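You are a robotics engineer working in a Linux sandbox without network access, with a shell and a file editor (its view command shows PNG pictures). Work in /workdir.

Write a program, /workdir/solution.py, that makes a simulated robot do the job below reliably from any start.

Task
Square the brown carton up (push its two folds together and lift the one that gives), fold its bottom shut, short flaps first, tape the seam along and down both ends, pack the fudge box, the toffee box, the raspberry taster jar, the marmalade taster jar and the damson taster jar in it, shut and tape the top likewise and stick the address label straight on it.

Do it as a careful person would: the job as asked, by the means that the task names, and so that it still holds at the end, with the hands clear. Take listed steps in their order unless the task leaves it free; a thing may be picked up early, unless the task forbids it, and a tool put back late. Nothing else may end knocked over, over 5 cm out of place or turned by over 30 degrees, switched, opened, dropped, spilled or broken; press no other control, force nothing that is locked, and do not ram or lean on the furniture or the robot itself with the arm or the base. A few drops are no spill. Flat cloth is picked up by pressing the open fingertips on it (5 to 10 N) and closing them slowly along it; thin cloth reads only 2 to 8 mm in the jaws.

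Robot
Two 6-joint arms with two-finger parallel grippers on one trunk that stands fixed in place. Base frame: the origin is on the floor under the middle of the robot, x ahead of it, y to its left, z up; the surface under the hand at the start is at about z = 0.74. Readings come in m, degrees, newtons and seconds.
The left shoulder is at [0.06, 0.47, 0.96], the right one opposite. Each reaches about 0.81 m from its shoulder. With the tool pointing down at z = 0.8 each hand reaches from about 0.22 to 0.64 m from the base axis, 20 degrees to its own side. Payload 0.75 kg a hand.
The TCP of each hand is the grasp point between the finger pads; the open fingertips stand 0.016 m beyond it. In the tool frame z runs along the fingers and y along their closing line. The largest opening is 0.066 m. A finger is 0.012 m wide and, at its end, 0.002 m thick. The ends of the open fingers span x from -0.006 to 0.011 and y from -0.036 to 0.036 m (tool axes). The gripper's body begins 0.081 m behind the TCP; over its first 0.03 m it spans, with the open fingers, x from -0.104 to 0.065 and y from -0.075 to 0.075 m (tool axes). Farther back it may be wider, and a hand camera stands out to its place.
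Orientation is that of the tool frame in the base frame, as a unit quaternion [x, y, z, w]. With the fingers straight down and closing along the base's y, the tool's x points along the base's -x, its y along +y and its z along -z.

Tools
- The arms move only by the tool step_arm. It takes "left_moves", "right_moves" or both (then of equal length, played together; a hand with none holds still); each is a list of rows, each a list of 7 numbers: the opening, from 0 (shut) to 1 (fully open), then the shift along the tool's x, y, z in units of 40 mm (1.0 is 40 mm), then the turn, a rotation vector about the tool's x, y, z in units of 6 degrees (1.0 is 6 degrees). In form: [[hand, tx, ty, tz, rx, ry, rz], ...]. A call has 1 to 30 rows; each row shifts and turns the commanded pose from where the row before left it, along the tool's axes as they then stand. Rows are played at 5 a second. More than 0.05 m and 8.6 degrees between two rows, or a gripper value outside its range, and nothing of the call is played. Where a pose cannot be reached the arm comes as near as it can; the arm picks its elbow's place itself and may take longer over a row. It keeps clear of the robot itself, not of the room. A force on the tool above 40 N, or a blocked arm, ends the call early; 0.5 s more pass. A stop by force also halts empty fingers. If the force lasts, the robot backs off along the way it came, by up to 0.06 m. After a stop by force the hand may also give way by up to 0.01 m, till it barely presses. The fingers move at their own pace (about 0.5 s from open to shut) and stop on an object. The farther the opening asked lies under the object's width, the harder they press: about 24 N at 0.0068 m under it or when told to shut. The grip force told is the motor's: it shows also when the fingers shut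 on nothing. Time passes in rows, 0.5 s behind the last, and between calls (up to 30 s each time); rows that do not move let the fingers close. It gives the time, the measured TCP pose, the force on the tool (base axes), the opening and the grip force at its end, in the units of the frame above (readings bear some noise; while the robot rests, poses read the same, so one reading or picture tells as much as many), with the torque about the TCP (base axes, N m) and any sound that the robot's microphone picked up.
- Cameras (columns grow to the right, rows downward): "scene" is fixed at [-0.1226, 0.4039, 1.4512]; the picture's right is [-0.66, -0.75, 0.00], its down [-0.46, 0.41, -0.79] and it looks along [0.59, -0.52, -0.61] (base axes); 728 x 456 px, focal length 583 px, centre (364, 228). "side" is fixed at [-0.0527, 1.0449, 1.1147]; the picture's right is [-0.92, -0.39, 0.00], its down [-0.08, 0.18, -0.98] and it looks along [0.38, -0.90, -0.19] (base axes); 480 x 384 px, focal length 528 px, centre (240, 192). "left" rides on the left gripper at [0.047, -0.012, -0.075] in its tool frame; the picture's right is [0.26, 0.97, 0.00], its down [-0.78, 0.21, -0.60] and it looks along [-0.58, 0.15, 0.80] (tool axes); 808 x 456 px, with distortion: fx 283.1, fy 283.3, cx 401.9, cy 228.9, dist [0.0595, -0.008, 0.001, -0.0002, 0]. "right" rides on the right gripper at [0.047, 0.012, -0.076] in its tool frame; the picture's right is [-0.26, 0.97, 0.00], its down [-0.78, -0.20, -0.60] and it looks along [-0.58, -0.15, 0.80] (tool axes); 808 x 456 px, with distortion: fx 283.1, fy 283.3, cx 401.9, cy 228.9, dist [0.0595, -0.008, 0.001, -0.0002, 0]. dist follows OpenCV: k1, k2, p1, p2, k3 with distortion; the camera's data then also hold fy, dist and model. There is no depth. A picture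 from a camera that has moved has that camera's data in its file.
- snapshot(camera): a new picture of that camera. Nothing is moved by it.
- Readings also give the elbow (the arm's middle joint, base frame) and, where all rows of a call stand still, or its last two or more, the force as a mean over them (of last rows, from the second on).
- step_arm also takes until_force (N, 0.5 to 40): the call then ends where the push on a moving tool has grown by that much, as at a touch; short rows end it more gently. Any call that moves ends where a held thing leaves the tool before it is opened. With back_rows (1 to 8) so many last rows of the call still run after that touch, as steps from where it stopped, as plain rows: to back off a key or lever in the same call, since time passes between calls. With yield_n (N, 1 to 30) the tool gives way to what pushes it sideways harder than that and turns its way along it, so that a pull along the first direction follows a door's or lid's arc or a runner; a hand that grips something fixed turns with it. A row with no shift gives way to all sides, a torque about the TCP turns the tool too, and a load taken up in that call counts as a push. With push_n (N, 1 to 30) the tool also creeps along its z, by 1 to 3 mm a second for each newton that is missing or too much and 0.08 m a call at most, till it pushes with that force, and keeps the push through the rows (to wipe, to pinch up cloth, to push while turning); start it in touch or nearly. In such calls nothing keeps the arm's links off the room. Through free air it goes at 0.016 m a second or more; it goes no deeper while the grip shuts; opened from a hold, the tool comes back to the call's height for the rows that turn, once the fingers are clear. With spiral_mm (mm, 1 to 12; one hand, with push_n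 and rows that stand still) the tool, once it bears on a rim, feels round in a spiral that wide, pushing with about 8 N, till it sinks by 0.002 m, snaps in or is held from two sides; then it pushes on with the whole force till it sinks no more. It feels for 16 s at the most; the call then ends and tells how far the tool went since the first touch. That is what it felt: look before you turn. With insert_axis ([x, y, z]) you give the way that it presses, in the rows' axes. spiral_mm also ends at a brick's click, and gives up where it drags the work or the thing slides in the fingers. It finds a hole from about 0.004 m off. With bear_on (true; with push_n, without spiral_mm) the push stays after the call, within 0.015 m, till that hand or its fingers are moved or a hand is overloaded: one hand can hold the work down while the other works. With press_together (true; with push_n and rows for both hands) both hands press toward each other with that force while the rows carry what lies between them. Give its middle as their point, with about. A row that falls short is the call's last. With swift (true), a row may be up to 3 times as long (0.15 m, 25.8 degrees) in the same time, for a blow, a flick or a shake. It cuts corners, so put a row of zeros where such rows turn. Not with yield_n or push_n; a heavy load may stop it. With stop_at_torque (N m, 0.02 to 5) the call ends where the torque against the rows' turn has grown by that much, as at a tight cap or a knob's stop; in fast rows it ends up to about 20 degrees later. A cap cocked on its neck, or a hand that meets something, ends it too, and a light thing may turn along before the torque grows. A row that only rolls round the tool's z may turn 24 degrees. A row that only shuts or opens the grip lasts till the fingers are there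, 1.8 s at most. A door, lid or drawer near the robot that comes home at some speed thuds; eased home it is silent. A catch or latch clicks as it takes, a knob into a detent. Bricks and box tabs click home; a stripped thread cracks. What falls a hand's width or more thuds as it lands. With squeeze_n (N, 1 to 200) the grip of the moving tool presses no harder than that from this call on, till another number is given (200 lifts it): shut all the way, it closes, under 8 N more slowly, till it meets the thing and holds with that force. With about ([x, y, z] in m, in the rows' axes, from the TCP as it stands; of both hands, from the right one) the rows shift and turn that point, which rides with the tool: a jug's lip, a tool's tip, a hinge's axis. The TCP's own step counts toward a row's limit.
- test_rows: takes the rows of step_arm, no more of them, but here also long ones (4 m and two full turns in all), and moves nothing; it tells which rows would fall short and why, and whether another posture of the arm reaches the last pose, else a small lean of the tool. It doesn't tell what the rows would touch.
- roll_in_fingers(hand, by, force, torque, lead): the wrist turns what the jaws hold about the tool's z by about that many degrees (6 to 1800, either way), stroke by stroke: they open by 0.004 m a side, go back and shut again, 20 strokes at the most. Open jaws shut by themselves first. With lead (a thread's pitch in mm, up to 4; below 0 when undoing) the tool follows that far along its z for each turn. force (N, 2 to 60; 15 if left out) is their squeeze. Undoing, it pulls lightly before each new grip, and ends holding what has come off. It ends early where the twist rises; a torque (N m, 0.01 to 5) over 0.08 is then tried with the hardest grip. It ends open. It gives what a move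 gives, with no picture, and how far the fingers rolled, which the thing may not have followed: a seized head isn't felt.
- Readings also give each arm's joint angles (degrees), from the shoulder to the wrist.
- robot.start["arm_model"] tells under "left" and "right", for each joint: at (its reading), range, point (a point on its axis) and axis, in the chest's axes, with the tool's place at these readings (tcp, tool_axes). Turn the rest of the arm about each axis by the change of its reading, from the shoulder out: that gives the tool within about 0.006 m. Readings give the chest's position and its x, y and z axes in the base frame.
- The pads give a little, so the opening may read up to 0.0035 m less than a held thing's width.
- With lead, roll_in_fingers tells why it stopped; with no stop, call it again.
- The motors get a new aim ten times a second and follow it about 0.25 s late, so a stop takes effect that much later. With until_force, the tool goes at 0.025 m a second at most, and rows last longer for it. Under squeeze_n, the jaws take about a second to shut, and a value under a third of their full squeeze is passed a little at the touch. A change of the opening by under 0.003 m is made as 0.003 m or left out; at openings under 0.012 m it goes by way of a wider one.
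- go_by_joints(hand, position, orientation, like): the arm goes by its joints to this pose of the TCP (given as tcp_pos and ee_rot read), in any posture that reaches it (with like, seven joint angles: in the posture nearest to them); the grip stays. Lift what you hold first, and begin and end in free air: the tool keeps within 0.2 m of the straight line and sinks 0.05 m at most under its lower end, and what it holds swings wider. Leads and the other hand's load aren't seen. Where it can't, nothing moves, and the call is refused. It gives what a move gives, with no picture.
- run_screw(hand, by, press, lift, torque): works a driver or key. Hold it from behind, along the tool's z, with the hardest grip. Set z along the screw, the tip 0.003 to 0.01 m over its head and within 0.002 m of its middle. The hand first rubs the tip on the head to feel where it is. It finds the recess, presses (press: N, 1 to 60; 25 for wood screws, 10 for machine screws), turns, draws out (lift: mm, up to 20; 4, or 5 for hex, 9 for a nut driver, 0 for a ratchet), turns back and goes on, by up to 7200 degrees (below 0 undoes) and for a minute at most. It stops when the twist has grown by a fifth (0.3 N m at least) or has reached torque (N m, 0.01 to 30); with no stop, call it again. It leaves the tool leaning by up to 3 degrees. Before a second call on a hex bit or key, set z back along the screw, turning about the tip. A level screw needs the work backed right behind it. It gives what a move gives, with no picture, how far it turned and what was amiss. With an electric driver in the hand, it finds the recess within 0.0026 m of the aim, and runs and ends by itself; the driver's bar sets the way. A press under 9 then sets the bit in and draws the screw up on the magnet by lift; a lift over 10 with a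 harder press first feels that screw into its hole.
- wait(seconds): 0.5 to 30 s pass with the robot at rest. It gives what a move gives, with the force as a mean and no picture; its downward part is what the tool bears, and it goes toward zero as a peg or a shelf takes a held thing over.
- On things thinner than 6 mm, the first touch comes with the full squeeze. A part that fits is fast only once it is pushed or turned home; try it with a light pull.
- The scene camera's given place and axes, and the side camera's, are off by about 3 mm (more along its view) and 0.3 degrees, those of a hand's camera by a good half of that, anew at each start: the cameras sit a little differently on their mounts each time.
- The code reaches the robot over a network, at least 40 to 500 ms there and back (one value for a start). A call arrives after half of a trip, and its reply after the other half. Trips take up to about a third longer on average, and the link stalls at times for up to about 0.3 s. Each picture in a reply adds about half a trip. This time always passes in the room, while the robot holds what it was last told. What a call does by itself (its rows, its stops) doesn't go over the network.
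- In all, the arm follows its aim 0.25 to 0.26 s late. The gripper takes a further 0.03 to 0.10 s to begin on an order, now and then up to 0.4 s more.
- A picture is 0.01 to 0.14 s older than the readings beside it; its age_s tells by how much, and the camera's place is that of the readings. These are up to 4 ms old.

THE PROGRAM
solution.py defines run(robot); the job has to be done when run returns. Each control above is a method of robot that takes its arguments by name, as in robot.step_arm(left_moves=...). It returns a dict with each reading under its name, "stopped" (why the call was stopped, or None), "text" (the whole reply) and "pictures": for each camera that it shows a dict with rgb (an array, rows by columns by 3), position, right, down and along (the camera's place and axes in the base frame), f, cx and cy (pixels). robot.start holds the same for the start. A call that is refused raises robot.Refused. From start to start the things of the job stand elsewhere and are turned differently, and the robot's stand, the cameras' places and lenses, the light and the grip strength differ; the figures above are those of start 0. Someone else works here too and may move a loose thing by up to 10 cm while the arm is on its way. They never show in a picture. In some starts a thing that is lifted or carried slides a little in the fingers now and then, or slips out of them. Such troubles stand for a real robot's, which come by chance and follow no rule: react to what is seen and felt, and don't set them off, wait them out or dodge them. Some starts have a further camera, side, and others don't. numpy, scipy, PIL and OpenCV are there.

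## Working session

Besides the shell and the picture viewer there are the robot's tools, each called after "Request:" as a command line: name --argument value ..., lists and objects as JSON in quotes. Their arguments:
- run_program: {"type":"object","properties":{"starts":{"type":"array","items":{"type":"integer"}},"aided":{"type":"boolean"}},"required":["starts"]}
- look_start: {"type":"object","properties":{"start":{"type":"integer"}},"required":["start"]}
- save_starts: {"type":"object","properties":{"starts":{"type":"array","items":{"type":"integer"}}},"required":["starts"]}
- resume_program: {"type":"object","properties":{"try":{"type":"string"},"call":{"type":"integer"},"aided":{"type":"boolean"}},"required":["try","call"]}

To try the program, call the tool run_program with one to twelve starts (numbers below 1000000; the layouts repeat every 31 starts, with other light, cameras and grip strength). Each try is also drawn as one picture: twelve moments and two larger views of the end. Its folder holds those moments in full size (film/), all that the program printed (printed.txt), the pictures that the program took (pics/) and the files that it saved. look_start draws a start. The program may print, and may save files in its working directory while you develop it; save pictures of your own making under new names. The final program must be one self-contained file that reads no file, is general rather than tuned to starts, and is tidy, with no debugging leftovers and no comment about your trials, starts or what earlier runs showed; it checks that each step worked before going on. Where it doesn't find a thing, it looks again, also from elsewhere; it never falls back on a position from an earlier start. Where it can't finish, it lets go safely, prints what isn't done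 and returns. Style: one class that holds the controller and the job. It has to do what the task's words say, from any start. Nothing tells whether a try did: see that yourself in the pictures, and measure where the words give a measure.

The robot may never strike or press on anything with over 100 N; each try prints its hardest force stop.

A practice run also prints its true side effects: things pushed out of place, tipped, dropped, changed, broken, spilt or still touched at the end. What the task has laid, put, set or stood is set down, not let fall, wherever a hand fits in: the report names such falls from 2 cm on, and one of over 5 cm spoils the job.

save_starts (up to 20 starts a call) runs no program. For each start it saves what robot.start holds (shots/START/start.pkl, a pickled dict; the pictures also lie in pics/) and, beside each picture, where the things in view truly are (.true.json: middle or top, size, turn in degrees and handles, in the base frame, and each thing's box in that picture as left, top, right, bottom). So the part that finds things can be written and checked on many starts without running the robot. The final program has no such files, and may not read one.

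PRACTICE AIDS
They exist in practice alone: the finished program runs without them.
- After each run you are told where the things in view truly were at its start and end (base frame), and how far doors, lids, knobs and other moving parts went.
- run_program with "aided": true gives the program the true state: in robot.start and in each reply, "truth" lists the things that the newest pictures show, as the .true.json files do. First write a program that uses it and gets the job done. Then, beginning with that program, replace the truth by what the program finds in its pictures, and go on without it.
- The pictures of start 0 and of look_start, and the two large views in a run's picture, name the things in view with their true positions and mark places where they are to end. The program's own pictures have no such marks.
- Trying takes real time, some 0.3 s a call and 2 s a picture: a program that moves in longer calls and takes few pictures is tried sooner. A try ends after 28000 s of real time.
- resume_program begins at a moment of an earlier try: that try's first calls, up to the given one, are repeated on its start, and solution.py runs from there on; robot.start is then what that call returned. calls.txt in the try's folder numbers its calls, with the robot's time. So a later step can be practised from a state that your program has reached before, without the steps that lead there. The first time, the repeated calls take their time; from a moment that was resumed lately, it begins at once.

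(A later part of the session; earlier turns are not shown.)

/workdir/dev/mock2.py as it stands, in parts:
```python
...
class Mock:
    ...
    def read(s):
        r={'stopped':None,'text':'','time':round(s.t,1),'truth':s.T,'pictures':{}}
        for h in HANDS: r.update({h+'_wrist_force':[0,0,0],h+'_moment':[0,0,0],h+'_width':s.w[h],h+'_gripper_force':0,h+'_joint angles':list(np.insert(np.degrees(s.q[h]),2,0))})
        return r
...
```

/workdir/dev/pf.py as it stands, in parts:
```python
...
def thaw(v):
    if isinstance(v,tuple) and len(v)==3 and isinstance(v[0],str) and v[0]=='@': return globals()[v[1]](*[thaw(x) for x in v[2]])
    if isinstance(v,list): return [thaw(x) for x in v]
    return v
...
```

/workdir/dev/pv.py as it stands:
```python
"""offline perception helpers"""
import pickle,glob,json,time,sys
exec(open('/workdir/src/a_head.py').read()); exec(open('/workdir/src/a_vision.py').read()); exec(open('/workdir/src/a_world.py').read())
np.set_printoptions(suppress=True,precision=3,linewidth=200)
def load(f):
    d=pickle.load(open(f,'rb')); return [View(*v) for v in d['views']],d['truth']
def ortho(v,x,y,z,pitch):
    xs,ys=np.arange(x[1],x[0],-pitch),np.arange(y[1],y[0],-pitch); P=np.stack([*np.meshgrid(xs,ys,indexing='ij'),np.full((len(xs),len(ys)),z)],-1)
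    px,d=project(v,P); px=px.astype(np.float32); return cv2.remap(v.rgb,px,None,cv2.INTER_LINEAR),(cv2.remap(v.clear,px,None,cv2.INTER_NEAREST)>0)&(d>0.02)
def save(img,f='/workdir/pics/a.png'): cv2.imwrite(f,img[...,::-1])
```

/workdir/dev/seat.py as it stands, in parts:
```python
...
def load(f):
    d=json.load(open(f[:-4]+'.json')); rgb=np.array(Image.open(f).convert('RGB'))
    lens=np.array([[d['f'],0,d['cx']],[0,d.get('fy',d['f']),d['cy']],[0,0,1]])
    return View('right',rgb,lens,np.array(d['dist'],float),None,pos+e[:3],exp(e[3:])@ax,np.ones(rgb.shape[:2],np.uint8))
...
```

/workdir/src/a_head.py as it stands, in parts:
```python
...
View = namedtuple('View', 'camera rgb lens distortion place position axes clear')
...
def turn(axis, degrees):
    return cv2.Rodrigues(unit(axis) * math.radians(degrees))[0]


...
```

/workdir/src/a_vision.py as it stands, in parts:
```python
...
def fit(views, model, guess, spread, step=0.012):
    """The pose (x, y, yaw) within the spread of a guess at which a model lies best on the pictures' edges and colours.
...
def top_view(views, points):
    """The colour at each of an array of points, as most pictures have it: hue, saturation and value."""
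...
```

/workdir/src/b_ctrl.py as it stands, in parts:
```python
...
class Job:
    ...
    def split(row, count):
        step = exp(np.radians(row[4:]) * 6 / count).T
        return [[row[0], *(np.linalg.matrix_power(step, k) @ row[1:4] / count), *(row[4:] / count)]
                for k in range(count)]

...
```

```bash
cd /workdir; cat src/e_carton.py src/f_shut.py
```

```text
    # ---------------------------------------------------------------- squaring the carton up

    def choose_workplace(self):
        """The carton is squared up and turned as far to the left as it takes to keep the right hand off the gun."""
        def room(left):
            self.turning = PACKING + [0, left]
            self.squaring = self.turning - [0, WIDTH / 2]
            poses = self.fold_aims(2, apart=0.014, flat=(self.squaring, 0)), self.clamp_aims(np.r_[self.turning, TUBE_GRIP], 0, 90, apart=0.03)
            return min(0.6, self.ease('right', [pose['right'] for pose in poses], self.blocks['tape gun']))
        room(max(np.arange(0, 0.135, 0.01), key=room))
        self.workplace = slab((0, 0.51), (-1, self.turning[1] + 0.37), (TABLE, 1))

    def clear_workplace(self):
        """Takes the goods off the place where the carton is worked on, and off its way there."""
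        place, yaw = self.places['carton']
        way = [moved(BULK['carton'][0], place + (self.squaring - place) * t, yaw * (1 - t)) for t in np.linspace(0.3, 1, 4)]
        self.keep_out = [self.workplace, *way]
        self.arrange(self.in_the_way)
        self.check(not any(map(self.in_the_way, GOODS)), 'there is no room to work on the carton')

    def press_aims(self, t, height, force=0.0, grip=0.0):
        """A fingertip of each hand on the flat carton, so far along its way to where it is squared up."""
        place, yaw = self.places['carton']
        middle, along = np.r_[place + (self.squaring - place) * t, TABLE + height], turn(Z, yaw * (1 - t)) @ Y
        return {h: self.finger_aim(h, middle + along * spread, 0, -Z * force, grip) for h, spread in zip(HANDS, self.spread)}

    def choose_spread(self):
        """Sets the fingertips on the flat carton as far apart as the things round it allow."""
        def ease(spread):
            self.spread = spread
            poses = [self.press_aims(t, 0.008) for t in (0, 0.5, 1)] + [self.press_aims(t, 0.1, grip=1.0) for t in (0, 1)]
            return min(0.6, *(self.ease(h, [pose[h] for pose in poses], self.obstacles('table', 'carton')) for h in HANDS))
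        self.spread = max(((0.13, -0.13), (0.15, -0.1), (0.11, -0.15), (0.16, -0.07)), key=ease)

    def slide_flat(self):
        for _ in range(5):
            self.clear_workplace()
            self.choose_spread()
            self.travel(**self.press_aims(0, 0.1, grip=1.0))
            if self.locate('carton', *HANDS, from_here=True) > 0.015:
                continue
            place, yaw = self.places['carton']
            if np.linalg.norm(place - self.squaring) > 0.012 or abs(yaw) > 3:
                self.move(**self.press_aims(0, 0.03))
                self.sweep(0.08, [self.press_aims(0, 0.008), self.press_aims(0, 0.008, 7)], hold=1)
                self.sweep(0.08, [self.press_aims(t, 0.008, 7) for t in (0.33, 0.67, 1)], hold=1)
                self.sweep(0.15, [self.press_aims(1, 0.008), self.press_aims(1, 0.03), self.press_aims(1, 0.1, grip=1.0)])
                self.record('carton', self.squaring, 0)
                self.locate('carton', *HANDS, from_here=True)
                place, yaw = self.places['carton']
            if np.linalg.norm(place - self.squaring) < 0.015 and abs(yaw) < 4:
                return
        raise Mishap('the flat carton does not come to its place')

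    def fold_aims(self, opened, force=0.0, apart=0.0, up=0.0, flat=None):
        """One edge of each hand's shut fingertips on a fold of the carton, which is opened by so many degrees.

        The right fold rises until its wall stands; from there on, the left one does."""
        right, left = min(opened, 84), max(0, opened - 84)
        folds = {'left': LENGTH * np.array([0, cos(left), sin(left)]), 'right': WIDTH * np.array([0, -cos(right), sin(right)])}
        tools = {'left': (frame([0, -sin(45), -cos(45)], x=-X), [0.003, -0.002, TIP]),
                 'right': (frame([0, sin(38), -cos(38)], x=-Y), [-0.004, 0, TIP])}
        place, yaw = flat or self.places['carton']
        R, line, aims = turn(Z, yaw), unit(folds['left'] - folds['right']), {}
        down = {'left': np.interp(opened, [50, 84], [0.25, 0]), 'right': np.interp(opened, [2, 12], [0.25, 0])}
        for h, (axes, edge) in tools.items():
            point = folds[h] + [0, (WIDTH - LENGTH) / 2 + SIDE[h] * apart, TABLE + BOARD + up + self.level[h]] - axes @ edge
            aims[h] = Aim(np.r_[place, 0] + R @ point, R @ axes, 0.0, -force * (SIDE[h] * R @ line + down[h] * Z))
        return aims

    def bend(self, first, last, force):
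        self.sweep(0.07, [self.fold_aims(angle, force(angle)) for angle in np.linspace(first, last, 2 + int(abs(last - first) / 5))])

    def open_flat(self):
        """Pushes the folds together, lifts the one that gives, and bends the creases well past square."""
        def force(angle):
            return np.interp(angle, [2, 15, 50, 90], [17, 15, 10, 7])
        self.level = dict.fromkeys(HANDS, 0.0)
        self.travel(**self.fold_aims(2, apart=0.014, up=0.04))
        self.settle(*HANDS, within=0.003)
        down = self.fold_aims(2, apart=0.014, up=-0.005)
        self.sweep(0.04, [down, {h: aim._replace(push=-Z * 3) for h, aim in down.items()}], hold=1)
        tips = np.array([[x, y, TIP] for x in (-0.004, 0.01) for y in (-0.002, 0.002)])
        self.level = {h: np.clip(min(self.point(h, tip)[2] for tip in tips) - TABLE, -0.005, 0.005) for h in HANDS}
        self.mark('touched')
        self.sweep(0.03, [self.fold_aims(2, apart=0.014), self.fold_aims(2, apart=-0.002), self.fold_aims(2, 17)], hold=1)
        self.mark('pushed')
        self.bend(2, 12, force)
        self.bend(12, 50, force)
        self.mark('half')
        if abs(np.linalg.norm(self.point('left', Z * TIP) - self.point('right', Z * TIP)) - 0.328) > 0.018:
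            self.bend(50, 2, lambda angle: 8)
            self.move(0.05, **self.fold_aims(2, apart=0.02, up=0.01))
            raise Mishap('the carton did not open')
        self.bend(50, 84, force)
        self.bend(84, 132, force)
        self.move(hold=8, **self.fold_aims(132, 7))
        self.mark('bent')
        self.bend(132, 90, lambda angle: np.interp(angle, [90, 132], [2, 6]))
        self.move(0.05, **self.fold_aims(76, apart=0.02, up=0.003))
        self.move(**self.fold_aims(76, apart=0.06, up=0.03))
        place, yaw = self.places['carton']
        self.record_tube(place + turn(Z, yaw)[:2, 1] * WIDTH * (0.5 - cos(82)), yaw, 82)
        self.mark('tube')

    def record_tube(self, place, yaw, opened):
        self.places['tube'], self.opened = (place, yaw), opened
        self.blocks['carton'] = [moved(block, place, yaw, 0.006) for block in tube_model(opened).blocks]

    def locate_tube(self):
        place, yaw = self.places['tube']
        found, views = self.find('carton', tube_model(self.opened), np.r_[place, TABLE + 0.1], yaw, 15, HANDS)
        for _ in range(2):
            self.opened = likeliest(views, tube_model, range(50, 112, 2), found)
            found = fit(views, tube_model(self.opened), (*found.place, found.yaw), (0.008, 0.025, 3), 0.005)
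        self.record_tube(found.place, found.yaw, self.opened)

    def stand_up(self):
        """Clamps the tube by its short walls, which squares it, and stands it on its top flaps."""
        self.locate_tube()
        place, yaw = self.places['tube']
        middle = np.r_[place + turn(Z, yaw)[:2, 1] * WIDTH / 2 * cos(self.opened), TUBE_GRIP]
        aloft, slant = np.r_[self.turning, 0.925], 0.04 * abs(cos(self.opened))
        down = np.r_[self.turning, UPSIDE_DOWN - DEPTH / 2] + X * (TUBE_GRIP - TABLE - WIDTH / 2 - BOARD)
        self.travel(**self.clamp_aims(middle + Z * 0.02, yaw, 90, apart=0.03 + slant))
        self.sweep(0.05, [self.clamp_aims(middle, yaw, 90, apart=0.02 + slant), self.clamp_aims(middle, yaw, 90)])
        self.move(hold=1, **self.clamp_aims(middle, yaw, 90, force=10))
        self.check_clamp()
        self.mark('tube clamped')
        self.sweep(0.08, [self.clamp_aims(aloft, 0, pitch, force=10) for pitch in (90, 120, 150, 180)])
        self.check_clamp()
        self.move(0.08, **self.clamp_aims(down + Z * 0.015, 0, 180, force=10))
        self.move(0.04, hold=1, **self.clamp_aims(down, 0, 180, force=10))
        self.sweep(0.05, [self.clamp_aims(down, 0, 180), self.clamp_aims(down, 0, 180, apart=0.04)])
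        self.record_carton(np.r_[self.turning, UPSIDE_DOWN], 0, **dict.fromkeys(FLAPS, 0))
        self.mark('stood')

    def check_clamp(self):
        span = np.linalg.norm(self.point('left', Z * TIP) - self.point('right', Z * TIP))
        self.check(abs(span - LENGTH - 2 * BOARD) < 0.016, 'the carton is not between the hands')

    def clamp_aims(self, centre, yaw, pitch, leans=(0, 0), apart=0.0, force=0.0):
        """Open fingertips on both short walls; at pitch 0 they are level and the hand cameras face down."""
        aims, along = {}, turn(Z, yaw) @ Y
        for h, lean in zip(HANDS, leans):
            s = SIDE[h]
            R = turn(Z, yaw) @ turn(Y, pitch) @ turn(X, s * lean) @ frame(-s * Y, x=-Z)
            tips = centre + s * along * (LENGTH / 2 + BOARD + apart + 0.007 * abs(sin(lean)))
            aims[h] = Aim(tips - R @ [0.003, 0, TIP], R, 1.0, -s * along * force)
        return aims

    def on_carton(self, along, across, up):
        """A point given from the middle of the carton's rim: along the seam, across it and up."""
        return self.rim + turn(Z, self.yaw) @ [across, along, up]

    def tool(self, tilt_across, tilt_along, heading):
        """Tool axes in the carton's frame: pointing down, turned by the heading, then leant toward +x and +y."""
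        lean = np.radians([-tilt_along, tilt_across, 0])
        return turn(Z, self.yaw) @ exp(lean) @ turn(Z, heading) @ frame(-Z, x=-X)

    def on_flap(self, flap, angle, radius, aside=0.0):
        """A point on the outer face of a flap that is folded in by the angle, and the face's normal."""
        out, half, sunk = FLAPS[flap]
        along, normal = Z * cos(angle) - out * sin(angle), out * cos(angle) + Z * sin(angle)
        point = out * half - Z * sunk + along * radius + normal * BOARD + np.abs(np.cross(Z, out)) * aside
        return self.rim + turn(Z, self.yaw) @ point, turn(Z, self.yaw) @ normal

    def push_aim(self, flap, angle, radius, aside, R, grip, force=0.0):
        """The foremost corner of the fingertips on a flap, with their middle at that radius."""
        point, normal = self.on_flap(flap, angle, radius, aside)
        corners = np.array([[x, y * (grip * SPAN / 2 + 0.002), 0] for x in (-0.007, 0.007) for y in (-1, 1)]) @ R.T
        return Aim(point - R @ [0.003, 0, TIP] - normal * (corners @ normal).min(), R, grip, -force * normal)

    def pull_aim(self, flap, angle, radius, aside, R, force=0.0):
        """Open fingers astride a flap, the tip of the outer one on it."""
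        point, normal = self.on_flap(flap, angle, radius, aside)
        outer = np.sign(R[:, 1] @ turn(Z, self.yaw) @ FLAPS[flap][0])
        return Aim(point - R @ [0.003, outer * SPAN / 2, TIP], R, 1.0, -force * normal)

    def pinch_aim(self, flap, angle, radius, aside, R, grip, push=(0, 0, 0)):
        """Fingers on both faces of a flap and turned with it; R is for the upright flap."""
        point, normal = self.on_flap(flap, angle, radius, aside)
        R = turn(np.cross(turn(Z, self.yaw) @ FLAPS[flap][0], Z), angle) @ R
        return Aim(point - normal * BOARD / 2 - R @ [0.003, 0, TIP], R, grip, push)

    def sweep(self, speed, poses, **more):
        """Both hands through a list of aims for the two."""
        return self.move(speed, **{h: [pose[h] for pose in poses] for h in HANDS}, **more)

    def way(self, along, across, up):
        return turn(Z, self.yaw) @ [across, along, up]

    # ---------------------------------------------------------------- folding the flaps shut

    def shut_short_flaps(self):
        """Both are bent well past level; then the right hand's open fingers hold the two down."""
        def both(angle, force=0.0):
            lean = np.interp(angle, [0, 90, 135], [35, 32, 19])
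            return {h: self.push_aim(h, angle, 0.046, 0, self.tool(-5, SIDE[h] * lean, 0), 0.0, force) for h in HANDS}
        self.travel(**{h: shifted(aim, Z * 0.05) for h, aim in both(-25).items()})
        self.sweep(0.1, [both(-25), both(-12)])
        self.settle(*HANDS)
        self.mark('at short flaps')
        self.sweep(0.05, [both(0), *[both(angle, 5) for angle in range(15, 91, 15)]])
        self.mark('short')
        self.sweep(0.05, [both(angle, 5) for angle in (105, 120, 131)], hold=2)
        self.mark('short2')
        self.sweep(0.08, [both(110, 2), both(85), both(60)])
        self.mark('short3')
        R = self.tool(10, -10, 0)
        hold = Aim(self.on_carton(0.007, 0.01, -0.018) - R @ [0.003, 0, TIP], R, 1.0)
        self.move(left=shifted(self.aim['left'], self.way(0.07, 0, 0.03)), right=shifted(hold, Z * 0.05))
        self.settle('right')
        self.move(0.05, right=[hold._replace(push=-Z * 2), hold._replace(push=-Z * 6)])
        self.record_carton(self.rim, self.yaw, left=90, right=90)
        self.mark('handed over')
        self.check(0 < self.behind('right')[2] + 0.006 < 0.022, 'the short flaps have not come down')

    def shut_near_flap(self, crease, lean):
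        """The left hand breaks the crease with a pinch; the right one takes over and presses the flap down.

        It bears down all the while, or the carton would tip away."""
        aside = self.way(0.06, 0, 0.015)

        def pinch(angle, grip, force=0):
            return self.pinch_aim('near', angle, 0.054, 0.073, self.tool(0, lean, 90), grip, -Z * force)

        def push(angle, force=0, down=0):
            aim = self.push_aim('near', angle, 0.06, -0.025, self.tool(np.interp(angle, [30, 90], [-42, -22]), -20, -80), 0.0, force)
            return aim._replace(push=aim.push - Z * down)
        self.travel(left=shifted(pinch(0, 0.8), aside))
        self.move(0.08, left=pinch(0, 0.8))
        self.settle('left')
        self.grip('left', 0)
        self.mark('pinched')
        self.check(self.width('left') > 0.0012, 'the flap is not in the fingers')
        self.move(0.05, left=[pinch(a, 0, 4) for a in np.linspace(0, crease, 7)[1:]])
        self.mark('creased')
        right = self.aim['right']._replace(push=(0, 0, 0))
        self.move(0.1, right=[shifted(right, Z * 0.02), shifted(right, Z * 0.1), shifted(push(crease - 6), Z * 0.05), push(crease - 14)])
        self.move(0.05, hold=1, right=[push(crease - 2), push(crease, 4, 4)], left=[self.aim['left'], pinch(crease, 0)])
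        self.mark('taken over')
        self.grip('left', 0.2)
        self.move(0.1, left=shifted(pinch(crease, 0.2), aside))
        self.move(0.05, hold=1, right=[push(crease + 10, 5, 4), push(75, 6, 4), push(90, 16)])
        self.record_carton(self.rim, self.yaw, near=90)
        self.mark('near shut')
        self.check_shut('right')

    def check_shut(self, hand):
        """A fingertip that has pressed a flap shut rests on it at the height of the rim."""
        behind = self.behind(hand)
        self.check(abs(behind[2] - 0.002) < 0.008 and np.linalg.norm(behind) < 0.015, 'a flap has not come down')

    def shut_far_flap(self):
        """The left hand draws the last flap in and ends astride the seam."""
        def pull(angle, radius, force=0, down=0):
            aim = self.pull_aim('far', angle, radius, 0.06, self.tool(max(0, -angle) * 0.4, 25, -90), force)
            return aim._replace(push=aim.push - Z * down)
        self.travel(left=shifted(pull(-18, 0.056), Z * 0.05))
        self.move(0.08, left=pull(-15, 0.056))
        self.mark('at far')
        self.move(0.05, left=[pull(0, 0.056), pull(15, 0.054, 6, 4), pull(45, 0.05, 7, 3), pull(70, 0.047, 8), pull(90, 0.042, 12)])
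        self.move(0.08, left=self.aim['left']._replace(push=-Z * 16),
                  right=shifted(self.aim['right'], self.way(-0.04, -0.04, 0.07), push=(0, 0, 0)))
        self.record_carton(self.rim, self.yaw, far=90)
        self.mark('shut')
        self.check_shut('left')

    def shut(self):
        self.raise_flaps()
        self.shift_carton()
        self.shut_short_flaps()
        self.shut_near_flap(*((40, 60) if self.packed else (54, 70)))
        self.shut_far_flap()
```

```bash
cd /workdir; cat src/h_turn.py src/i_pack.py src/j_label.py src/k_main.py
```

```text
    # ---------------------------------------------------------------- turning the carton

    def square_on(self):
        """Turns the standing carton until its short walls face the hands, and pushes it to where it is turned over."""
        wall, steep = self.rim - Z * 0.06, (56, 50)
        self.travel(**self.clamp_aims(wall + Z * 0.03, self.yaw, 0, steep, 0.04))
        self.move(0.08, **self.clamp_aims(wall, self.yaw, 0, steep, 0.012))
        self.sweep(0.08, [self.clamp_aims(wall, yaw, 0, steep, force=3) for yaw in (self.yaw, *np.linspace(self.yaw, 0, 6))], hold=1)
        wall[1] = self.turning[1]
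        self.move(0.08, hold=1, **self.clamp_aims(wall, 0, 0, steep, force=3))
        self.sweep(0.08, [self.clamp_aims(wall, 0, 0, steep), self.clamp_aims(wall + Z * 0.02, 0, 0, steep, 0.04)])
        self.record_carton(wall + Z * 0.06, 0)
        self.mark('square on')

    def turn_over(self):
        """Clamps the taped carton by its short walls, rolls it in the air and sets it down for packing."""
        wall, yaw, high = self.rim - Z * 0.068, self.yaw, 0.905
        aloft, down = np.r_[PACKING + (self.turning - PACKING) / 2, high], np.r_[PACKING, TABLE + 0.071]
        self.travel(**self.clamp_aims(wall + Z * 0.02, yaw, 180, (-8, -8), 0.04))
        self.move(0.08, **self.clamp_aims(wall, yaw, 180, (-8, -8), 0.012))
        self.settle(*HANDS)
        self.sweep(0.04, [self.clamp_aims(wall, yaw, 180, (-8, -8), force=force) for force in (0, 11)], hold=1)
        self.check_clamp()
        self.mark('clamped')
        self.sweep(0.08, [self.clamp_aims(wall + Z * 0.03, yaw, 180, (-4, -4), force=11), self.clamp_aims(aloft, 0, 180, force=11)])
        self.mark('aloft')
        self.sweep(0.08, [self.clamp_aims(aloft, 0, pitch, force=11) for pitch in (135, 90, 45, 0)])
        self.mark('rolled')
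        self.move(0.08, **self.clamp_aims(down + Z * 0.015, 0, 0, (6, 6), force=11))
        self.settle(*HANDS)
        self.move(0.03, hold=1, **self.clamp_aims(down, 0, 0, (8, 8), force=11))
        self.mark('down')
        self.sweep(0.05, [self.clamp_aims(down, 0, 0, (8, 8)), self.clamp_aims(down + Z * 0.02, 0, 0, (15, 15), 0.035)])
        self.record_carton(np.r_[PACKING, UPRIGHT], 0, **dict.fromkeys(FLAPS, 0))
        self.keep_out = []
        self.mark('upright')

    def astride(self, angles, inner, force=0.0):
        """A hand astride each long flap; the pad of its inner finger bends it out, or that of the outer one in."""
        aims = {}
        for h, flap, angle in zip(HANDS, LONG, angles):
            R, out = self.tool(0, SIDE[h] * 33, -SIDE[h] * 90), turn(Z, self.yaw) @ FLAPS[flap][0]
            on_edge = angle > 0 if inner else angle < 0
            point, normal = self.on_flap(flap, angle, FLAP if on_edge else 0.06, SIDE[h] * 0.018)
            point = point - normal * BOARD * inner + R[:, 2] * (FLAP - 0.06) * on_edge
            side = np.sign(R[:, 1] @ out) * (-1 if inner else 1)
            aims[h] = Aim(point - R @ [0.003, side * 0.6 * SPAN / 2, TIP], R, 0.6, normal * force * (1 if inner else -1))
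        return aims

    def long_angles(self):
        return np.array([self.flaps[flap] for flap in LONG])

    def bend_flaps(self, goal, rest):
        """Bends both long flaps out (below zero) or in to the goal, from which they spring back to the rest."""
        now, out, sense = self.long_angles(), goal < 0, np.sign(goal)
        before = self.astride(now - sense * 13, out) if out else self.astride(now, out)
        before = {h: shifted(a, (a.p - self.rim) * [0.1, 0.1, 0] * (not out)) for h, a in before.items()}
        self.travel(**{h: shifted(aim, Z * 0.05) for h, aim in before.items()})
        self.move(0.08, **before)
        self.settle(*HANDS, within=0.003)
        self.mark('astride')
        steps = np.linspace(now, (goal, goal), 7)
        self.sweep(0.05, [self.astride(now, out), *[self.astride(angles, out, 4.5) for angles in steps[1:]]], hold=3)
        self.mark('bent flaps')
        self.sweep(0.08, [self.astride([goal - sense * 12] * 2, out), self.astride([rest - sense * 13] * 2, out)])
        self.move(**{h: shifted(self.aim[h], Z * 0.05) for h in HANDS})
        self.record_carton(self.rim, self.yaw, **dict.fromkeys(LONG, rest))
        self.locate_carton(*LONG)

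    def flare(self):
        """Folds both long flaps out of the hands' way."""
        self.locate_carton(*LONG)
        if self.long_angles().max() > -35:
            self.bend_flaps(-85, FLARED['far'])
        self.check(self.long_angles().max() <= -35, 'the flaps do not stay open')

    def raise_flaps(self):
        """Brings both long flaps upright."""
        if self.long_angles().max() > 15:
            self.bend_flaps(-24, 0)
        if self.long_angles().min() < -15:
            self.bend_flaps(22, 0)
        self.check(np.abs(self.long_angles()).max() <= 15, 'the flaps do not stand upright')

    def long_flaps(self, grip):
        return {h: self.pinch_aim(flap, 0, 0.055, SIDE[h] * 0.018, self.tool(0, SIDE[h] * 33, -SIDE[h] * 90), grip)
                for h, flap in zip(HANDS, LONG)}

    def shift_carton(self):
        """Brings the carton to where the gun reaches its seam."""
        for tolerance in (1, 1, 1.5, 2):
            if np.linalg.norm(self.rim[:2] - TAPING) < 0.01 * tolerance and abs(self.yaw - TAPING_YAW) < 2 * tolerance:
                return
            self.draw_carton()
            self.locate_carton()
        raise Mishap('the carton does not come to its place')

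    def draw_carton(self):
        """Draws it by its long flaps."""
        self.travel(**{h: shifted(aim, Z * 0.05) for h, aim in self.long_flaps(0.8).items()})
        self.settle(*HANDS, within=0.003)
        self.move(0.08, **self.long_flaps(0.8))
        start, first, poses = self.rim, self.yaw, []
        self.settle(*HANDS)
        self.move(hold=3, **self.long_flaps(0.0))
        self.mark('gripped')
        self.check(min(map(self.width, HANDS)) > 0.0012, 'a flap is not in the fingers')
        for t in np.linspace(0, 1, 7):
            self.rim, self.yaw = start + np.r_[TAPING - start[:2], 0] * t, first + (TAPING_YAW - first) * t
            poses.append(self.long_flaps(0.0))
        self.sweep(0.08, [{h: shifted(a, Z * 0.003) for h, a in pose.items()} for pose in poses] + poses[-1:])
        self.settle(*HANDS)
        self.move(hold=2, **self.long_flaps(0.6))
        self.move(**{h: shifted(self.aim[h], Z * 0.05) for h in HANDS})
        self.record_carton(self.rim, self.yaw)
        self.mark('shifted')

    # ---------------------------------------------------------------- packing

    def pack_next(self):
        """The boxes go in first. The hand enters midway between the short flaps and leans to bring a box to the end."""
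        due = [name for name in self.unpacked() if GOODS[name] is not JAR] or self.unpacked()
        if all(map(self.hard_to_pack, due)):
            self.arrange(lambda name: name in due and all(map(self.hard_to_pack, due)))
        self.locate_carton()
        grasps = {name: self.packing_grasp(name, *self.places[name]) for name in due}
        name = max(due, key=lambda name: grasps[name].ease)
        hand, (along, across, tilt, lean), (_, width, height) = grasps[name].hand, self.slot(name), GOODS[name].size
        self.pick(name, hand, tilt)
        middle = self.upright_aim(self.on_carton(0 if lean else along, across, -0.035), self.yaw, tilt, 0.0)
        R = turn(self.way(0, 1, 0), lean) @ middle.R
        tips = self.on_carton(along, across, FLOOR + (height - HOLD) * cos(lean) + width / 2 * abs(sin(lean)))
        self.put(hand, Aim(tips - R @ [0.003, 0, TIP], R, 0.0), [self.above(hand, middle, up) for up in (0.14, 0.09, 0.04, 0)])
        self.packed.append(name)
        del self.blocks[name]
        self.mark('packed')

    # ---------------------------------------------------------------- the label

    @staticmethod
    def label_aim(bend, yaw, grip, swing, side):
        """The left hand on the label's near third, which it turns up; `bend` is where that third ends."""
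        along = turn(Z, yaw) @ frame([cos(30), 0, -sin(30)], x=Y)
        R = along @ turn(Y, swing) @ np.diag([side, side, 1])
        return Aim(bend - along[:, 2] * 0.018 - R @ [0.003, 0, TIP], R, grip)

    def peel_aims(self, swing, side):
        """Before the label, at it, and drawing it off."""
        place, yaw = self.places['label']
        along = turn(Z, yaw) @ X
        at = self.label_aim(np.r_[place, FEEDER - 0.003] - along * LABEL[0] / 6, yaw, 0.55, swing, side)
        return [shifted(at, Z * 0.05 - along * 0.045), shifted(at, Z * 0.004 - along * 0.03), at,
                *(shifted(at, Z * up - along * back, grip=0.0) for back, up in ((0.02, 0.02), (0.05, 0.06), (0.07, 0.11)))]

    def lay_aims(self, swing, side):
        """The hanging label comes down on the far flap, then sinks flat about its far edge; last, the hand draws back."""
        free, slopes = LABEL[0] * 2 / 3, np.linspace(47, 0, 5)
        bends = [self.on_carton(free * cos(slope) - LABEL[0] / 2, 0.036, 0.003 + free * sin(slope)) for slope in slopes]
        aims = [self.label_aim(bend, self.yaw - 90, 0.0, swing, side) for bend in (bends[0] + Z * 0.04, *bends)]
        return [*aims, shifted(aims[-1], aims[-1].R[:, 2] * [-0.055, -0.055, -0.03], grip=0.25)]

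    def label_ease(self, swing, side):
        ease = min(self.ease('left', self.peel_aims(swing, side), self.obstacles('label')),
                   self.ease('left', self.lay_aims(swing, side), self.obstacles('carton')), 0.7)
        return ease - abs(swing) / 250 + side / 20

    def make_room(self):
        """Pushes the carton away from the label as far as the left hand needs to take that."""
        rim, options = self.rim, []
        for way in (0, 0.03, 0.05, 0.07):
            self.record_carton(rim - self.way(0, way, 0), self.yaw)
            options += [(self.label_ease(*swing) - way * 3, way) for swing in SWINGS]
        self.record_carton(rim, self.yaw)
        way, touch = max(options)[1], self.push_aim('far', 0, -0.03, 0, self.tool(25, 20, 0), 1.0)
        if way:
            self.travel(left=shifted(touch, self.way(0, 0.02, 0.06)))
            self.move(0.06, hold=1, left=[shifted(touch, self.way(0, 0.015, 0)), touch, shifted(touch, -self.way(0, way, 0), push=-self.way(0, 4, 0))])
            self.move(left=[shifted(touch, self.way(0, 0.02 - way, up)) for up in (0, 0.06)])
            self.record_carton(rim - self.way(0, way, 0), self.yaw)
            self.locate_carton()
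            self.debug('DBG nudged', way)

    def press_label(self, along, force=0.0, up=0.0):
        R = self.tool(0, -15, 90)
        return Aim(self.on_carton(along, 0.036, 0.002 + up) - R @ [0.003, 0, TIP], R, 0.7, -Z * force)

    def stick_label(self):
        self.locate('label', 'left')
        self.locate_carton()
        self.make_room()
        swing, side = max(SWINGS, key=lambda swing: self.label_ease(*swing))
        self.debug('swing', swing, side, round(self.label_ease(swing, side), 2))
        above, before, at, *peel = self.peel_aims(swing, side)
        self.travel(left=above)
        self.move(0.08, left=before)
        self.settle('left')
        self.move(0.05, left=at)
        self.settle('left')
        self.mark('at label')
        self.grip('left', 0)
        self.held['left'] = 'address label'
        self.load['left'] = shell((-0.04, 0.04), (-0.03, 0.03), (TIP, 0.11), 0.04)
        self.move(0.04, left=peel)
        self.mark('peeled')
        above, *laying, back = self.lay_aims(swing, side)
        self.travel(left=above)
        self.settle('left')
        self.move(0.04, left=laying)
        self.settle('left')
        self.load['left'] = np.empty((0, 3))
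        self.mark('laid')
        self.travel(right=self.press_label(-0.038, up=0.04))
        for along in (-0.038, -0.005):
            self.move(0.05, hold=2, right=[self.press_label(along, up=0.015), self.press_label(along), self.press_label(along, 8)])
            if along < -0.01:
                self.move(0.05, right=[self.press_label(along), self.press_label(along, up=0.015)])
        self.let_go('left', 0.25)
        self.move(0.03, left=back)
        self.travel(left=self.rest_aim('left'))
        self.move(0.05, hold=2, right=[self.press_label(*stop) for stop in ((-0.005,), (-0.005, 0, 0.012), (0.04, 0, 0.012), (0.04,), (0.04, 8))])
        self.move(0.08, right=[self.press_label(0.04), self.press_label(0.04, up=0.06)])
        self.mark('labelled')
        self.check_label()

    def check_label(self):
        self.locate_carton()
        middle = self.on_carton(0, 0.036, 0.002)
        found, _ = self.find('address label', label_model(middle[2]), middle, self.yaw - 90, 25, HANDS, from_here=True)
        self.debug('DBG label', np.round(turn(Z, self.yaw)[:2, :2].T @ (found.place - middle[:2]) * 1000), round(found.yaw - self.yaw + 90, 1))
        if abs(found.yaw - self.yaw + 90) > 8 or np.linalg.norm(found.place - middle[:2]) > 0.03:
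            print('The label is on, but it does not sit straight.')

    # ---------------------------------------------------------------- the job

    def recover(self, mishap):
        """Backs the hands off, puts back what they carry and looks for what they have lost."""
        print(f'Mishap: {mishap}.')
        lost = []
        for hand, name in self.held.items():
            width = GOODS[name].size[1] if name in GOODS else 0.024 if name == 'tape gun' else None
            if width and abs(self.width(hand) - width) > 0.006:
                lost.append(name)
                place = self.pose(hand)[0] if name in GOODS else self.point(hand, gun_in_hand(self.seat)[1])
                self.record(name, place, self.places[name][1])
                self.held[hand] = None
            if not self.held[hand]:
                self.let_go(hand, min(1.0, self.aim[hand].grip + 0.3))
            if self.held[hand] != 'flaps':
                self.back_off(hand)
        for hand, name in self.held.items():
            if name in GOODS:
                self.put(hand, self.taken_from[hand], [shifted(self.taken_from[hand], Z * 0.07)])
        for name in lost:
            self.locate(name, *(hand for hand in HANDS if not self.held[hand]))

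    def back_off(self, hand):
        aim = self.aim[hand]._replace(push=(0, 0, 0))
        away = self.gun_axes[:, 0] if self.held[hand] == 'tape gun' else Z
        back = shifted(aim, -aim.R @ away * 0.015)
        self.move(0.08, **{hand: [back, self.above(hand, back, 0.05)] if aim.p[2] < 0.97 else back})

    def attempt(self, step, tries=3):
        for _ in range(tries - 1):
            try:
                return step()
            except Mishap as mishap:
                self.recover(mishap)
        return step()

    def prepare(self):
        self.choose_workplace()
        self.slide_flat()
        self.keep_out = [self.workplace]
        self.arrange(self.hard_to_pack)
        if any(map(self.hard_to_pack, GOODS)):
            self.keep_out.append(slab((0, 1), (-1, 0), (TABLE, 1)))     # the right hand's side is too crowded
            self.arrange(self.hard_to_pack)

    def square_up(self):
        self.slide_flat()
        self.open_flat()

    def turn_upright(self):
        self.locate_carton()
        if abs(self.yaw) > 8 or abs(self.rim[1] - self.turning[1]) > 0.02:
            self.square_on()
            self.locate_carton()
            self.check(abs(self.yaw) < 8, 'the carton does not face the hands')
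        self.turn_over()

    def pack(self):
        while self.unpacked():
            self.attempt(self.pack_next, 5)

    def withdraw(self):
        self.travel(**{h: self.rest_aim(h) for h in HANDS})

    def give_up(self, mishap):
        """Sets down what the hands hold and takes them clear, as far as they will go."""
        self.held['left'] = None if self.held['left'] == 'flaps' else self.held['left']
        for step in (lambda: self.recover(mishap), lambda: self.held['right'] and self.return_gun(), self.withdraw):
            with contextlib.suppress(Mishap, self.robot.Refused):
                step()

    def steps(self):
        return [('finding the things', self.study), ('making room', self.prepare), ('squaring the carton up', self.square_up),
                ('standing it on end', self.stand_up), ('shutting and taping its bottom', self.seal),
                ('turning it upright', self.turn_upright), ('opening its top', self.flare), ('packing', self.pack),
                ('shutting and taping its top', self.seal), ('sticking the label on', self.stick_label),
                ('taking the hands clear', self.withdraw)]

    def work(self):
        steps = self.steps()
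        for number, (_, step) in enumerate(steps):
            try:
                self.attempt(step)
            except (Mishap, self.robot.Refused) as mishap:
                self.give_up(mishap)
                print('Not done:', ', '.join(task for task, _ in steps[number:]) + '.')
                return
        print('The carton is packed, taped and labelled.')


def run(robot):
    Job(robot).work()
```

```bash
cd /workdir; cat > /tmp/q.py <<'E'
exec(open('/workdir/dev/pf.py').read().split("if __name__")[0])
import os
for r,n in ((2,375),(55,432),(37,420),(11,392),(14,488),(19,512),(27,400)):
    d=pickle.load(open(f'/workdir/runs/074_start{r}/find{n:04}.views','rb')); V=[View(*v) for v in d['views']]; m=thaw(d['model']); t,y,tu=d['guess']
    F=fit(V[:2],m,(*t[:2],y),(0.02,0.02,5))
    R=turn(Z,F.yaw); rim=np.r_[F.place,0.917]
    P=np.array([[rim+R@[a,l,0.002] for l in np.linspace(-0.095,0.095,12)] for a in(-0.05,-0.01,0.01,0.05)])
    for v in V[:2]:
        h,s,val=top_view([v],P); print(r,v.camera,((s[1:3].min(0)-s[[0,3]].max(0))*100).round().astype(int),(s.mean(1)*100).round())
    h,s,val=top_view(V,P); print(r,'all ',((s[1:3].min(0)-s[[0,3]].max(0))*100).round().astype(int))
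    for e in(-1,1):
        P=np.array([[rim+R@[a,e*0.109,u] for u in np.linspace(-0.008,-0.07,6)] for a in(-0.05,-0.01,0.01,0.05)])
        for v in V:
            if (v.position-P[1,0])@R[:,1]*e>0.03:
                h,s,val=top_view([v],P); print('    end',e,v.camera,((s[1:3].min(0)-s[[0,3]].max(0))*100).round().astype(int))
E
python3 /tmp/q.py
```

```text
2 left [40 38 37 36 33 33 31 29 24 20 12  7] [47. 79. 79. 50.]
2 right [34 33 32 31 30 30 29 31 30 28 29 31] [46. 80. 81. 49.]
2 all  [39 37 37 36 34 33 29 29 26 23 22 18]
    end 1 scene [ 5  7  7  7  3 -2]
55 left [46 45 44 44 40 37 36 36 31 28 21 13] [38. 77. 77. 41.]
55 right [42 40 39 38 37 36 36 36 37 36 35 36] [36. 76. 77. 39.]
55 all  [40 37 40 41 39 37 36 36 34 32 29 26]
    end -1 scene [-79 -80 -93 -86 -85 -83]
37 left [41 42 39 38 34 32 34 29 27 21 15  8] [47. 82. 81. 51.]
37 right [38 37 37 34 35 35 35 35 34 34 36 38] [46. 84. 85. 49.]
37 all  [37 35 38 36 34 34 34 32 31 28 27 23]
    end -1 scene [ -5  -5  -9 -12  -8   3]
11 left [-39  45  42  41  39  39  37  34  31  28  21  12] [37. 68. 76. 39.]
11 right [39 38 38 38 36 36 36 38 38 38 38 39] [35. 75. 76. 37.]
11 all  [38 42 40 39 38 37 37 36 35 33 29 26]
    end -1 scene [-90  -9  -4  -3  -5  -3]
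14 left [40 37 37 36 33 29 27 28 24 20 15 10] [51. 84. 85. 52.]
14 right [37 34 34 35 31 31 30 31 31 28 30 33] [48. 84. 86. 52.]
14 all  [39 36 36 36 32 30 29 30 27 24 22 21]
    end -1 scene [0 0 0 0 0 0]
19 left [38 38 37 35 30 29 30 28 26 18 14 11] [48. 81. 81. 49.]
19 right [37 35 35 33 30 30 32 33 31 30 34 35] [44. 81. 82. 48.]
19 all  [40 38 37 38 32 30 34 33 30 30 35 34]
27 left [45 44 43 42 40 40 38 36 31 27 22 14] [40. 78. 79. 43.]
27 right [37 36 35 34 34 35 33 35 34 34 33 36] [43. 80. 80. 45.]
27 all  [41 41 40 39 37 38 37 35 33 31 28 26]
    end -1 scene [-6 -4 -4 -6 -3 -5]
```

```bash
cd /workdir; cat src/b_ctrl.py; sed -n 120,219p src/a_head.py | grep -n "^def \|^[A-Z]" 
```

```text
class Mishap(Exception):
    """A step did not go as it should."""


class Job:
    def __init__(self, robot):
        self.robot, self.reading = robot, robot.start
        self.offset = {h: np.zeros(6) for h in HANDS}       # true joint angles less their readings
        self.rise = np.zeros(3)                             # where the arms truly stand, less where they are said to
        self.command = {h: self.joints(h) for h in HANDS}   # what the robot holds, as it reads joints
        self.lag = {h: np.zeros(6) for h in HANDS}          # which way each joint moved last
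        self.trim = {h: np.zeros(6) for h in HANDS}
        self.aim = {h: Aim(*self.pose(h), 1.0) for h in HANDS}
        self.contact = {h: Z * TIP for h in HANDS}          # where a hand exerts its force, in its own frame
        self.load = {h: np.empty((0, 3)) for h in HANDS}    # points on what a hand carries
        self.blocks = {'table': [slab((-0.5, 1.5), (-1.5, 1.5), (0, TABLE))], 'stand': [slab((-0.6, 0.18), (-0.6, 0.6), (0, 0.83))]}
        self.held = dict.fromkeys(HANDS)
        self.level = dict.fromkeys(HANDS, 0.0)              # where each hand feels the table, less its height
        self.places, self.packed, self.keep_out = {}, [], []
        self.opened, self.rim, self.yaw, self.flaps = 0, None, 0.0, dict.fromkeys(FLAPS, 0)
        self.turning, self.squaring, self.workplace, self.spread = None, None, None, None
        self.gun_place, self.gun_home = None, None          # where the gun belongs; the aim for taking or laying it
        self.gun_axes, self.gun_width, self.seat, self.rips = None, 0.0, np.zeros(5), 0
        self.untaped, self.weight = [], None                # stretches of the seam; the aim that holds the flaps down
        self.taken_from = {}
        self.random = np.random.default_rng(0)
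        self.mount, self.mount_error = {}, {camera: np.zeros(6) for camera in (*HANDS, 'scene')}
        for h in HANDS:
            p, R = forward(h, np.radians(np.delete(robot.start['arm_model'][h]['at'], 2)))
            data = robot.start['pictures'][h]
            self.mount[h] = R.T @ (data['position'] - p), R.T @ camera_axes(data)

    @staticmethod
    def check(condition, complaint):
        if not condition:
            raise Mishap(complaint)

    # ---------------------------------------------------------------- moving the arms

    def joints(self, hand):
        return np.radians(np.delete(self.reading[hand + '_joint angles'], 2))

    def pose(self, hand):
        """Where the tool truly is."""
        p, R = forward(hand, self.joints(hand) + self.offset[hand])
        return p + self.rise, R

    def point(self, hand, on_tool):
        p, R = self.pose(hand)
        return p + R @ on_tool

    def behind(self, hand):
        """How far the fingertips, or the working end of what they hold, stay behind their aim."""
        aim, contact = self.aim[hand], self.contact[hand]
        return aim.p + aim.R @ contact - self.point(hand, contact)

    def width(self, hand):
        return self.reading[hand + '_width']

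    def solve(self, hand, aim):
        q = inverse(hand, aim.p - self.rise, aim.R)
        if leeway(q) < -12 or (q < LOW - 0.06).any() or (q > HIGH + 0.05).any():
            raise Mishap(f'the {hand} hand cannot reach {np.round(aim.p, 3)}')
        return q

    def rows(self, hand, path):
        """Rows for step_arm that lead the joints by their friction and by the force to be exerted."""
        before, rows = self.solve(hand, self.aim[hand]), []
        for aim in path:
            q = self.solve(hand, aim)
            self.lag[hand] = np.clip(self.lag[hand] + (q - before) / 0.003, -1, 1)
            p, R, points, axes = linkage(hand, q)
            torque = np.cross(axes, p + R @ self.contact[hand] - points) @ aim.push
            command = q - self.offset[hand] + self.lag[hand] * PLAY + self.trim[hand] + torque / STIFFNESS
            grip = self.aim[hand].grip if aim.grip is None else aim.grip
            (p0, R0), (p1, R1) = forward(hand, self.command[hand]), forward(hand, command)
            rows.append([grip, *(R0.T @ (p1 - p0) / 0.04), *(np.degrees(log(R0.T @ R1)) / 6)])
            self.command[hand], self.aim[hand], before = command, aim._replace(grip=grip), q
        return np.array(rows)

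    def follow(self, paths, **options):
        """Plays a path for each hand given."""
        count = max(map(len, paths.values()))
        rows = {h: self.rows(h, path + path[-1:] * (count - len(path))) for h, path in paths.items()}
        size = np.max([[np.linalg.norm(r[:, 1:4], axis=1) / 1.2, np.linalg.norm(r[:, 4:], axis=1) / 1.4]
                       for r in rows.values()], axis=(0, 1))
        parts = np.maximum(1, np.ceil(size)).astype(int)
        for h in rows:
            rows[h] = np.array([piece for row, n in zip(rows[h], parts) for piece in self.split(row, n)])
        for first in range(0, parts.sum(), 30):
            moves = {h + '_moves': r[first:first + 30].tolist() for h, r in rows.items()}
            self.reading = self.robot.step_arm(**moves, **options)
            self.rips += self.reading['text'].partition('heard:')[2].partition('\n')[0].count('rip')
            if self.reading['stopped'] or 'commanded pose is now' in self.reading['text']:
                for h in HANDS:
                    self.command[h], self.lag[h], self.trim[h] = self.joints(h), np.zeros(6), np.zeros(6)
                    self.aim[h] = Aim(*self.pose(h), self.aim[h].grip)
                raise Mishap(self.reading['stopped'] or 'a move fell short')

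    @staticmethod
    def split(row, count):
        step = exp(np.radians(row[4:]) * 6 / count).T
        return [[row[0], *(np.linalg.matrix_power(step, k) @ row[1:4] / count), *(row[4:] / count)]
                for k in range(count)]

    def move(self, speed=0.15, hold=0, options=None, **aims):
        """Straight moves through an aim or a list of aims for each hand given, in step with each other."""
        aims = {h: a if isinstance(a, list) else [a] for h, a in aims.items()}
        paths, last = {h: [] for h in aims}, dict(self.aim)
        for k in range(max(map(len, aims.values()))):
            goal = {h: a[min(k, len(a) - 1)] for h, a in aims.items()}
            count = max(math.ceil(max(np.linalg.norm(a.p - last[h].p) * 5 / speed,
                                      np.linalg.norm(log(last[h].R.T @ a.R)) / min(0.13, 0.04 + speed),
                                      np.linalg.norm(np.subtract(a.push, last[h].push)) / 3, 0.5))
                        for h, a in goal.items())
            for h, a in goal.items():
                paths[h] += [between(last[h], a, (i + 1) / count) for i in range(count)]
            last = goal
        return self.follow({h: p + p[-1:] * hold for h, p in paths.items()}, **(options or {}))

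    def settle(self, *hands, within=0.0015):
        """Takes out what the joints still lag behind their aim in free air."""
        for _ in range(3):
            late = [h for h in hands if np.linalg.norm(self.behind(h)) > within]
            if not late:
                return
            for h in late:
                error = self.solve(h, self.aim[h]) - self.joints(h) - self.offset[h]
                error[np.abs(error) < 0.0012] = 0
                same = np.sign(error) * self.lag[h] > 0.5
                self.trim[h] = np.clip(self.trim[h] + 0.8 * error * same, -0.03, 0.03)
                self.lag[h] = np.where(error == 0, self.lag[h], np.sign(error))
            self.follow({h: [self.aim[h]] * 2 for h in late})

    def grip(self, hand, opening, **options):
        self.follow({hand: [self.aim[hand]._replace(grip=opening)] * 3}, **options)

    def body(self, hand, q, opening=1.0):
        """Points on the hand, its load and its arm, and the radius round each."""
        p, R, joints, _ = linkage(hand, q)
        shape = np.vstack([SHAPES[round(opening * 4)], self.load[hand]])
        t = np.linspace(0, 1, 9)[:, None]
        arm = np.vstack([joints[2] + (joints[3] - joints[2]) * t, joints[2] + (joints[1] - joints[2]) * t[:5]])
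        return np.vstack([p + shape @ R.T, arm]), np.r_[np.zeros(len(shape)), np.full(len(arm), 0.035)]

    def obstacles(self, *but):
        return [block for name, blocks in self.blocks.items() if name not in (*but, *self.held.values()) for block in blocks]

    def clearance(self, hand, q, opening=1.0, blocks=None, other=None):
        """Least distance of an arm from the known things and from the other arm at its joints `other`."""
        points, radius = self.body(hand, q, opening)
        least = (gap(points, blocks or self.obstacles()) - radius).min()
        return least if other is None else min(least, self.apart(hand, q, other))

    def apart(self, hand, q, other):
        (points, radius), (theirs, their_radius) = self.body(hand, q), self.body(OTHER[hand], other)
        return (cdist(points[::2], theirs[::2]) - radius[::2, None] - their_radius[::2]).min() - 0.02

    def route(self, hand, aim, other):
        """Joint angles along a way clear of things, found by growing two trees toward each other."""
        start, goal = self.solve(hand, self.aim[hand]), self.solve(hand, aim)
        opening, slope = max(self.aim[hand].grip, aim.grip or 0), 0.4       # slope: how fast the way gets clear at its ends
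        ends = [(q, self.clearance(hand, q, opening, other=other) - 0.003) for q in (start, goal)]

        def free(a, b):
            for t in np.linspace(1, 0, 1 + math.ceil(np.linalg.norm((b - a) * REACH) / 0.015 + 1e-9))[:-1]:
                q = a + (b - a) * t
                need = min(0.03, *(c + slope * np.linalg.norm((q - end) * REACH) for end, c in ends))
                if leeway(q) < min(0, leeway(start), leeway(goal)) - 2 or self.clearance(hand, q, opening, other=other) < need:
                    return False
            return True

        way, trees = [start, goal] if free(start, goal) else None, ([[start]], [[goal]])
        exits = [inverse(hand, end.p + Z * up - end.R[:, 2] * back, end.R)
                 for up, back in ((0.06, 0), (0.03, 0.05), (0.12, 0), (0.09, 0.08)) for end in (self.aim[hand], aim)]
        for attempt in range(1500):
            if way:
                break
            own, far, slope = trees[attempt % 2], trees[1 - attempt % 2], 0.4 if attempt < 150 else 0.1
            branch = own[self.random.integers(len(own)) * (attempt >= len(exits))]
            q = np.clip(branch[-1] + self.random.normal(0, 0.05, 6) / REACH + [0, -0.1, 0, 0, 0, 0], LOW, HIGH)
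            q = exits[attempt] if attempt < len(exits) else q
            if leeway(q) >= 0 and free(branch[-1], q):
                own.append(branch + [q])
                nearest = sorted(far, key=lambda b: np.linalg.norm((b[-1] - q) * REACH))[:3]
                way = next(((own[-1] + b[::-1])[::-1 if attempt % 2 else 1] for b in nearest if free(q, b[-1])), None)
        self.check(way, f'there is no clear way for the {hand} arm')
        short = [0]
        while short[-1] < len(way) - 1:
            i = short[-1]
            short.append(next(j for j in range(len(way) - 1, i, -1) if j == i + 1 or free(way[i], way[j])))
        path = []
        for a, b in zip(short, short[1:]):
            step = way[b] - way[a]
            (p0, R0), (p1, R1) = forward(hand, way[a]), forward(hand, way[b])
            count = math.ceil(max(np.linalg.norm(p1 - p0) / 0.04, np.linalg.norm(log(R0.T @ R1)) / 0.125,
                                  np.abs(step).max() / 0.14, 0.5))
            path += [way[a] + step * (k + 1) / count for k in range(count)]
        return path

    def travel(self, **aims):
        """Takes each hand given to its aim through free air; an idle hand that is in the way withdraws."""
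        here = {h: self.solve(h, self.aim[h]) for h in HANDS}
        for h in set(HANDS) - set(aims):
            idle = not self.held[h] and not np.any(self.aim[h].push)
            if idle and self.apart(h, here[h], self.solve(OTHER[h], aims[OTHER[h]])) < 0.08:
                aims = {h: self.rest_aim(h), **aims}
        there = {h: self.solve(h, aim) for h, aim in aims.items()}
        ways = {h: self.route(h, aim, here[OTHER[h]] if len(aims) == 1 else None) for h, aim in aims.items()}
        if len(ways) == 2:
            count = max(map(len, ways.values()))
            gaps = [self.apart('left', *(ways[h][min(k, len(ways[h]) - 1)] for h in HANDS)) for k in range(count)]
            if min(gaps) < min(0.02, gaps[0], gaps[-1]) - 0.005:
                for h in sorted(HANDS, key=lambda h: -self.apart(h, there[h], here[OTHER[h]])):
                    self.play_route({h: self.route(h, aims[h], self.solve(OTHER[h], self.aim[OTHER[h]]))}, aims)
                return
        self.play_route(ways, aims)

    def play_route(self, ways, aims):
        for h in ways:
            self.trim[h] = np.zeros(6)
        self.follow({h: [Aim(*forward(h, q), aims[h].grip) for q in way] + [aims[h]] for h, way in ways.items()})

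    @staticmethod
    def rest_aim(hand):
        return Aim(*forward(hand, np.radians(REST)), 1.0)
2:def spin(axis, angle):
10:def shoulder(hand):
14:def linkage(hand, q):
28:def forward(hand, q):
32:def inverse(hand, p, R):
47:def leeway(q):
55:def shell(x, y, z, pitch=0.014):
62:HAND_PARTS = [shell((-0.038, 0.022), (-0.075, 0.075), (-0.100, -0.077), 0.02),      # rail, cameras and wrist
68:def finger_shapes(width):
78:def gap(points, blocks):
86:def between(a, b, t):
91:def shifted(aim, by, **changes):
95:GUN = np.vstack([shell((-0.153, -0.03), (-0.03, -0.004), (-0.02, 0.02), 0.02),
98:SHAPES = [np.vstack(HAND_PARTS + finger_shapes(SPAN * k / 4)) for k in range(5)]
99:REACH = np.array([0.5, 0.5, 0.4, 0.2, 0.22, 0.11])      # how far the tool sweeps for a radian of each joint
```

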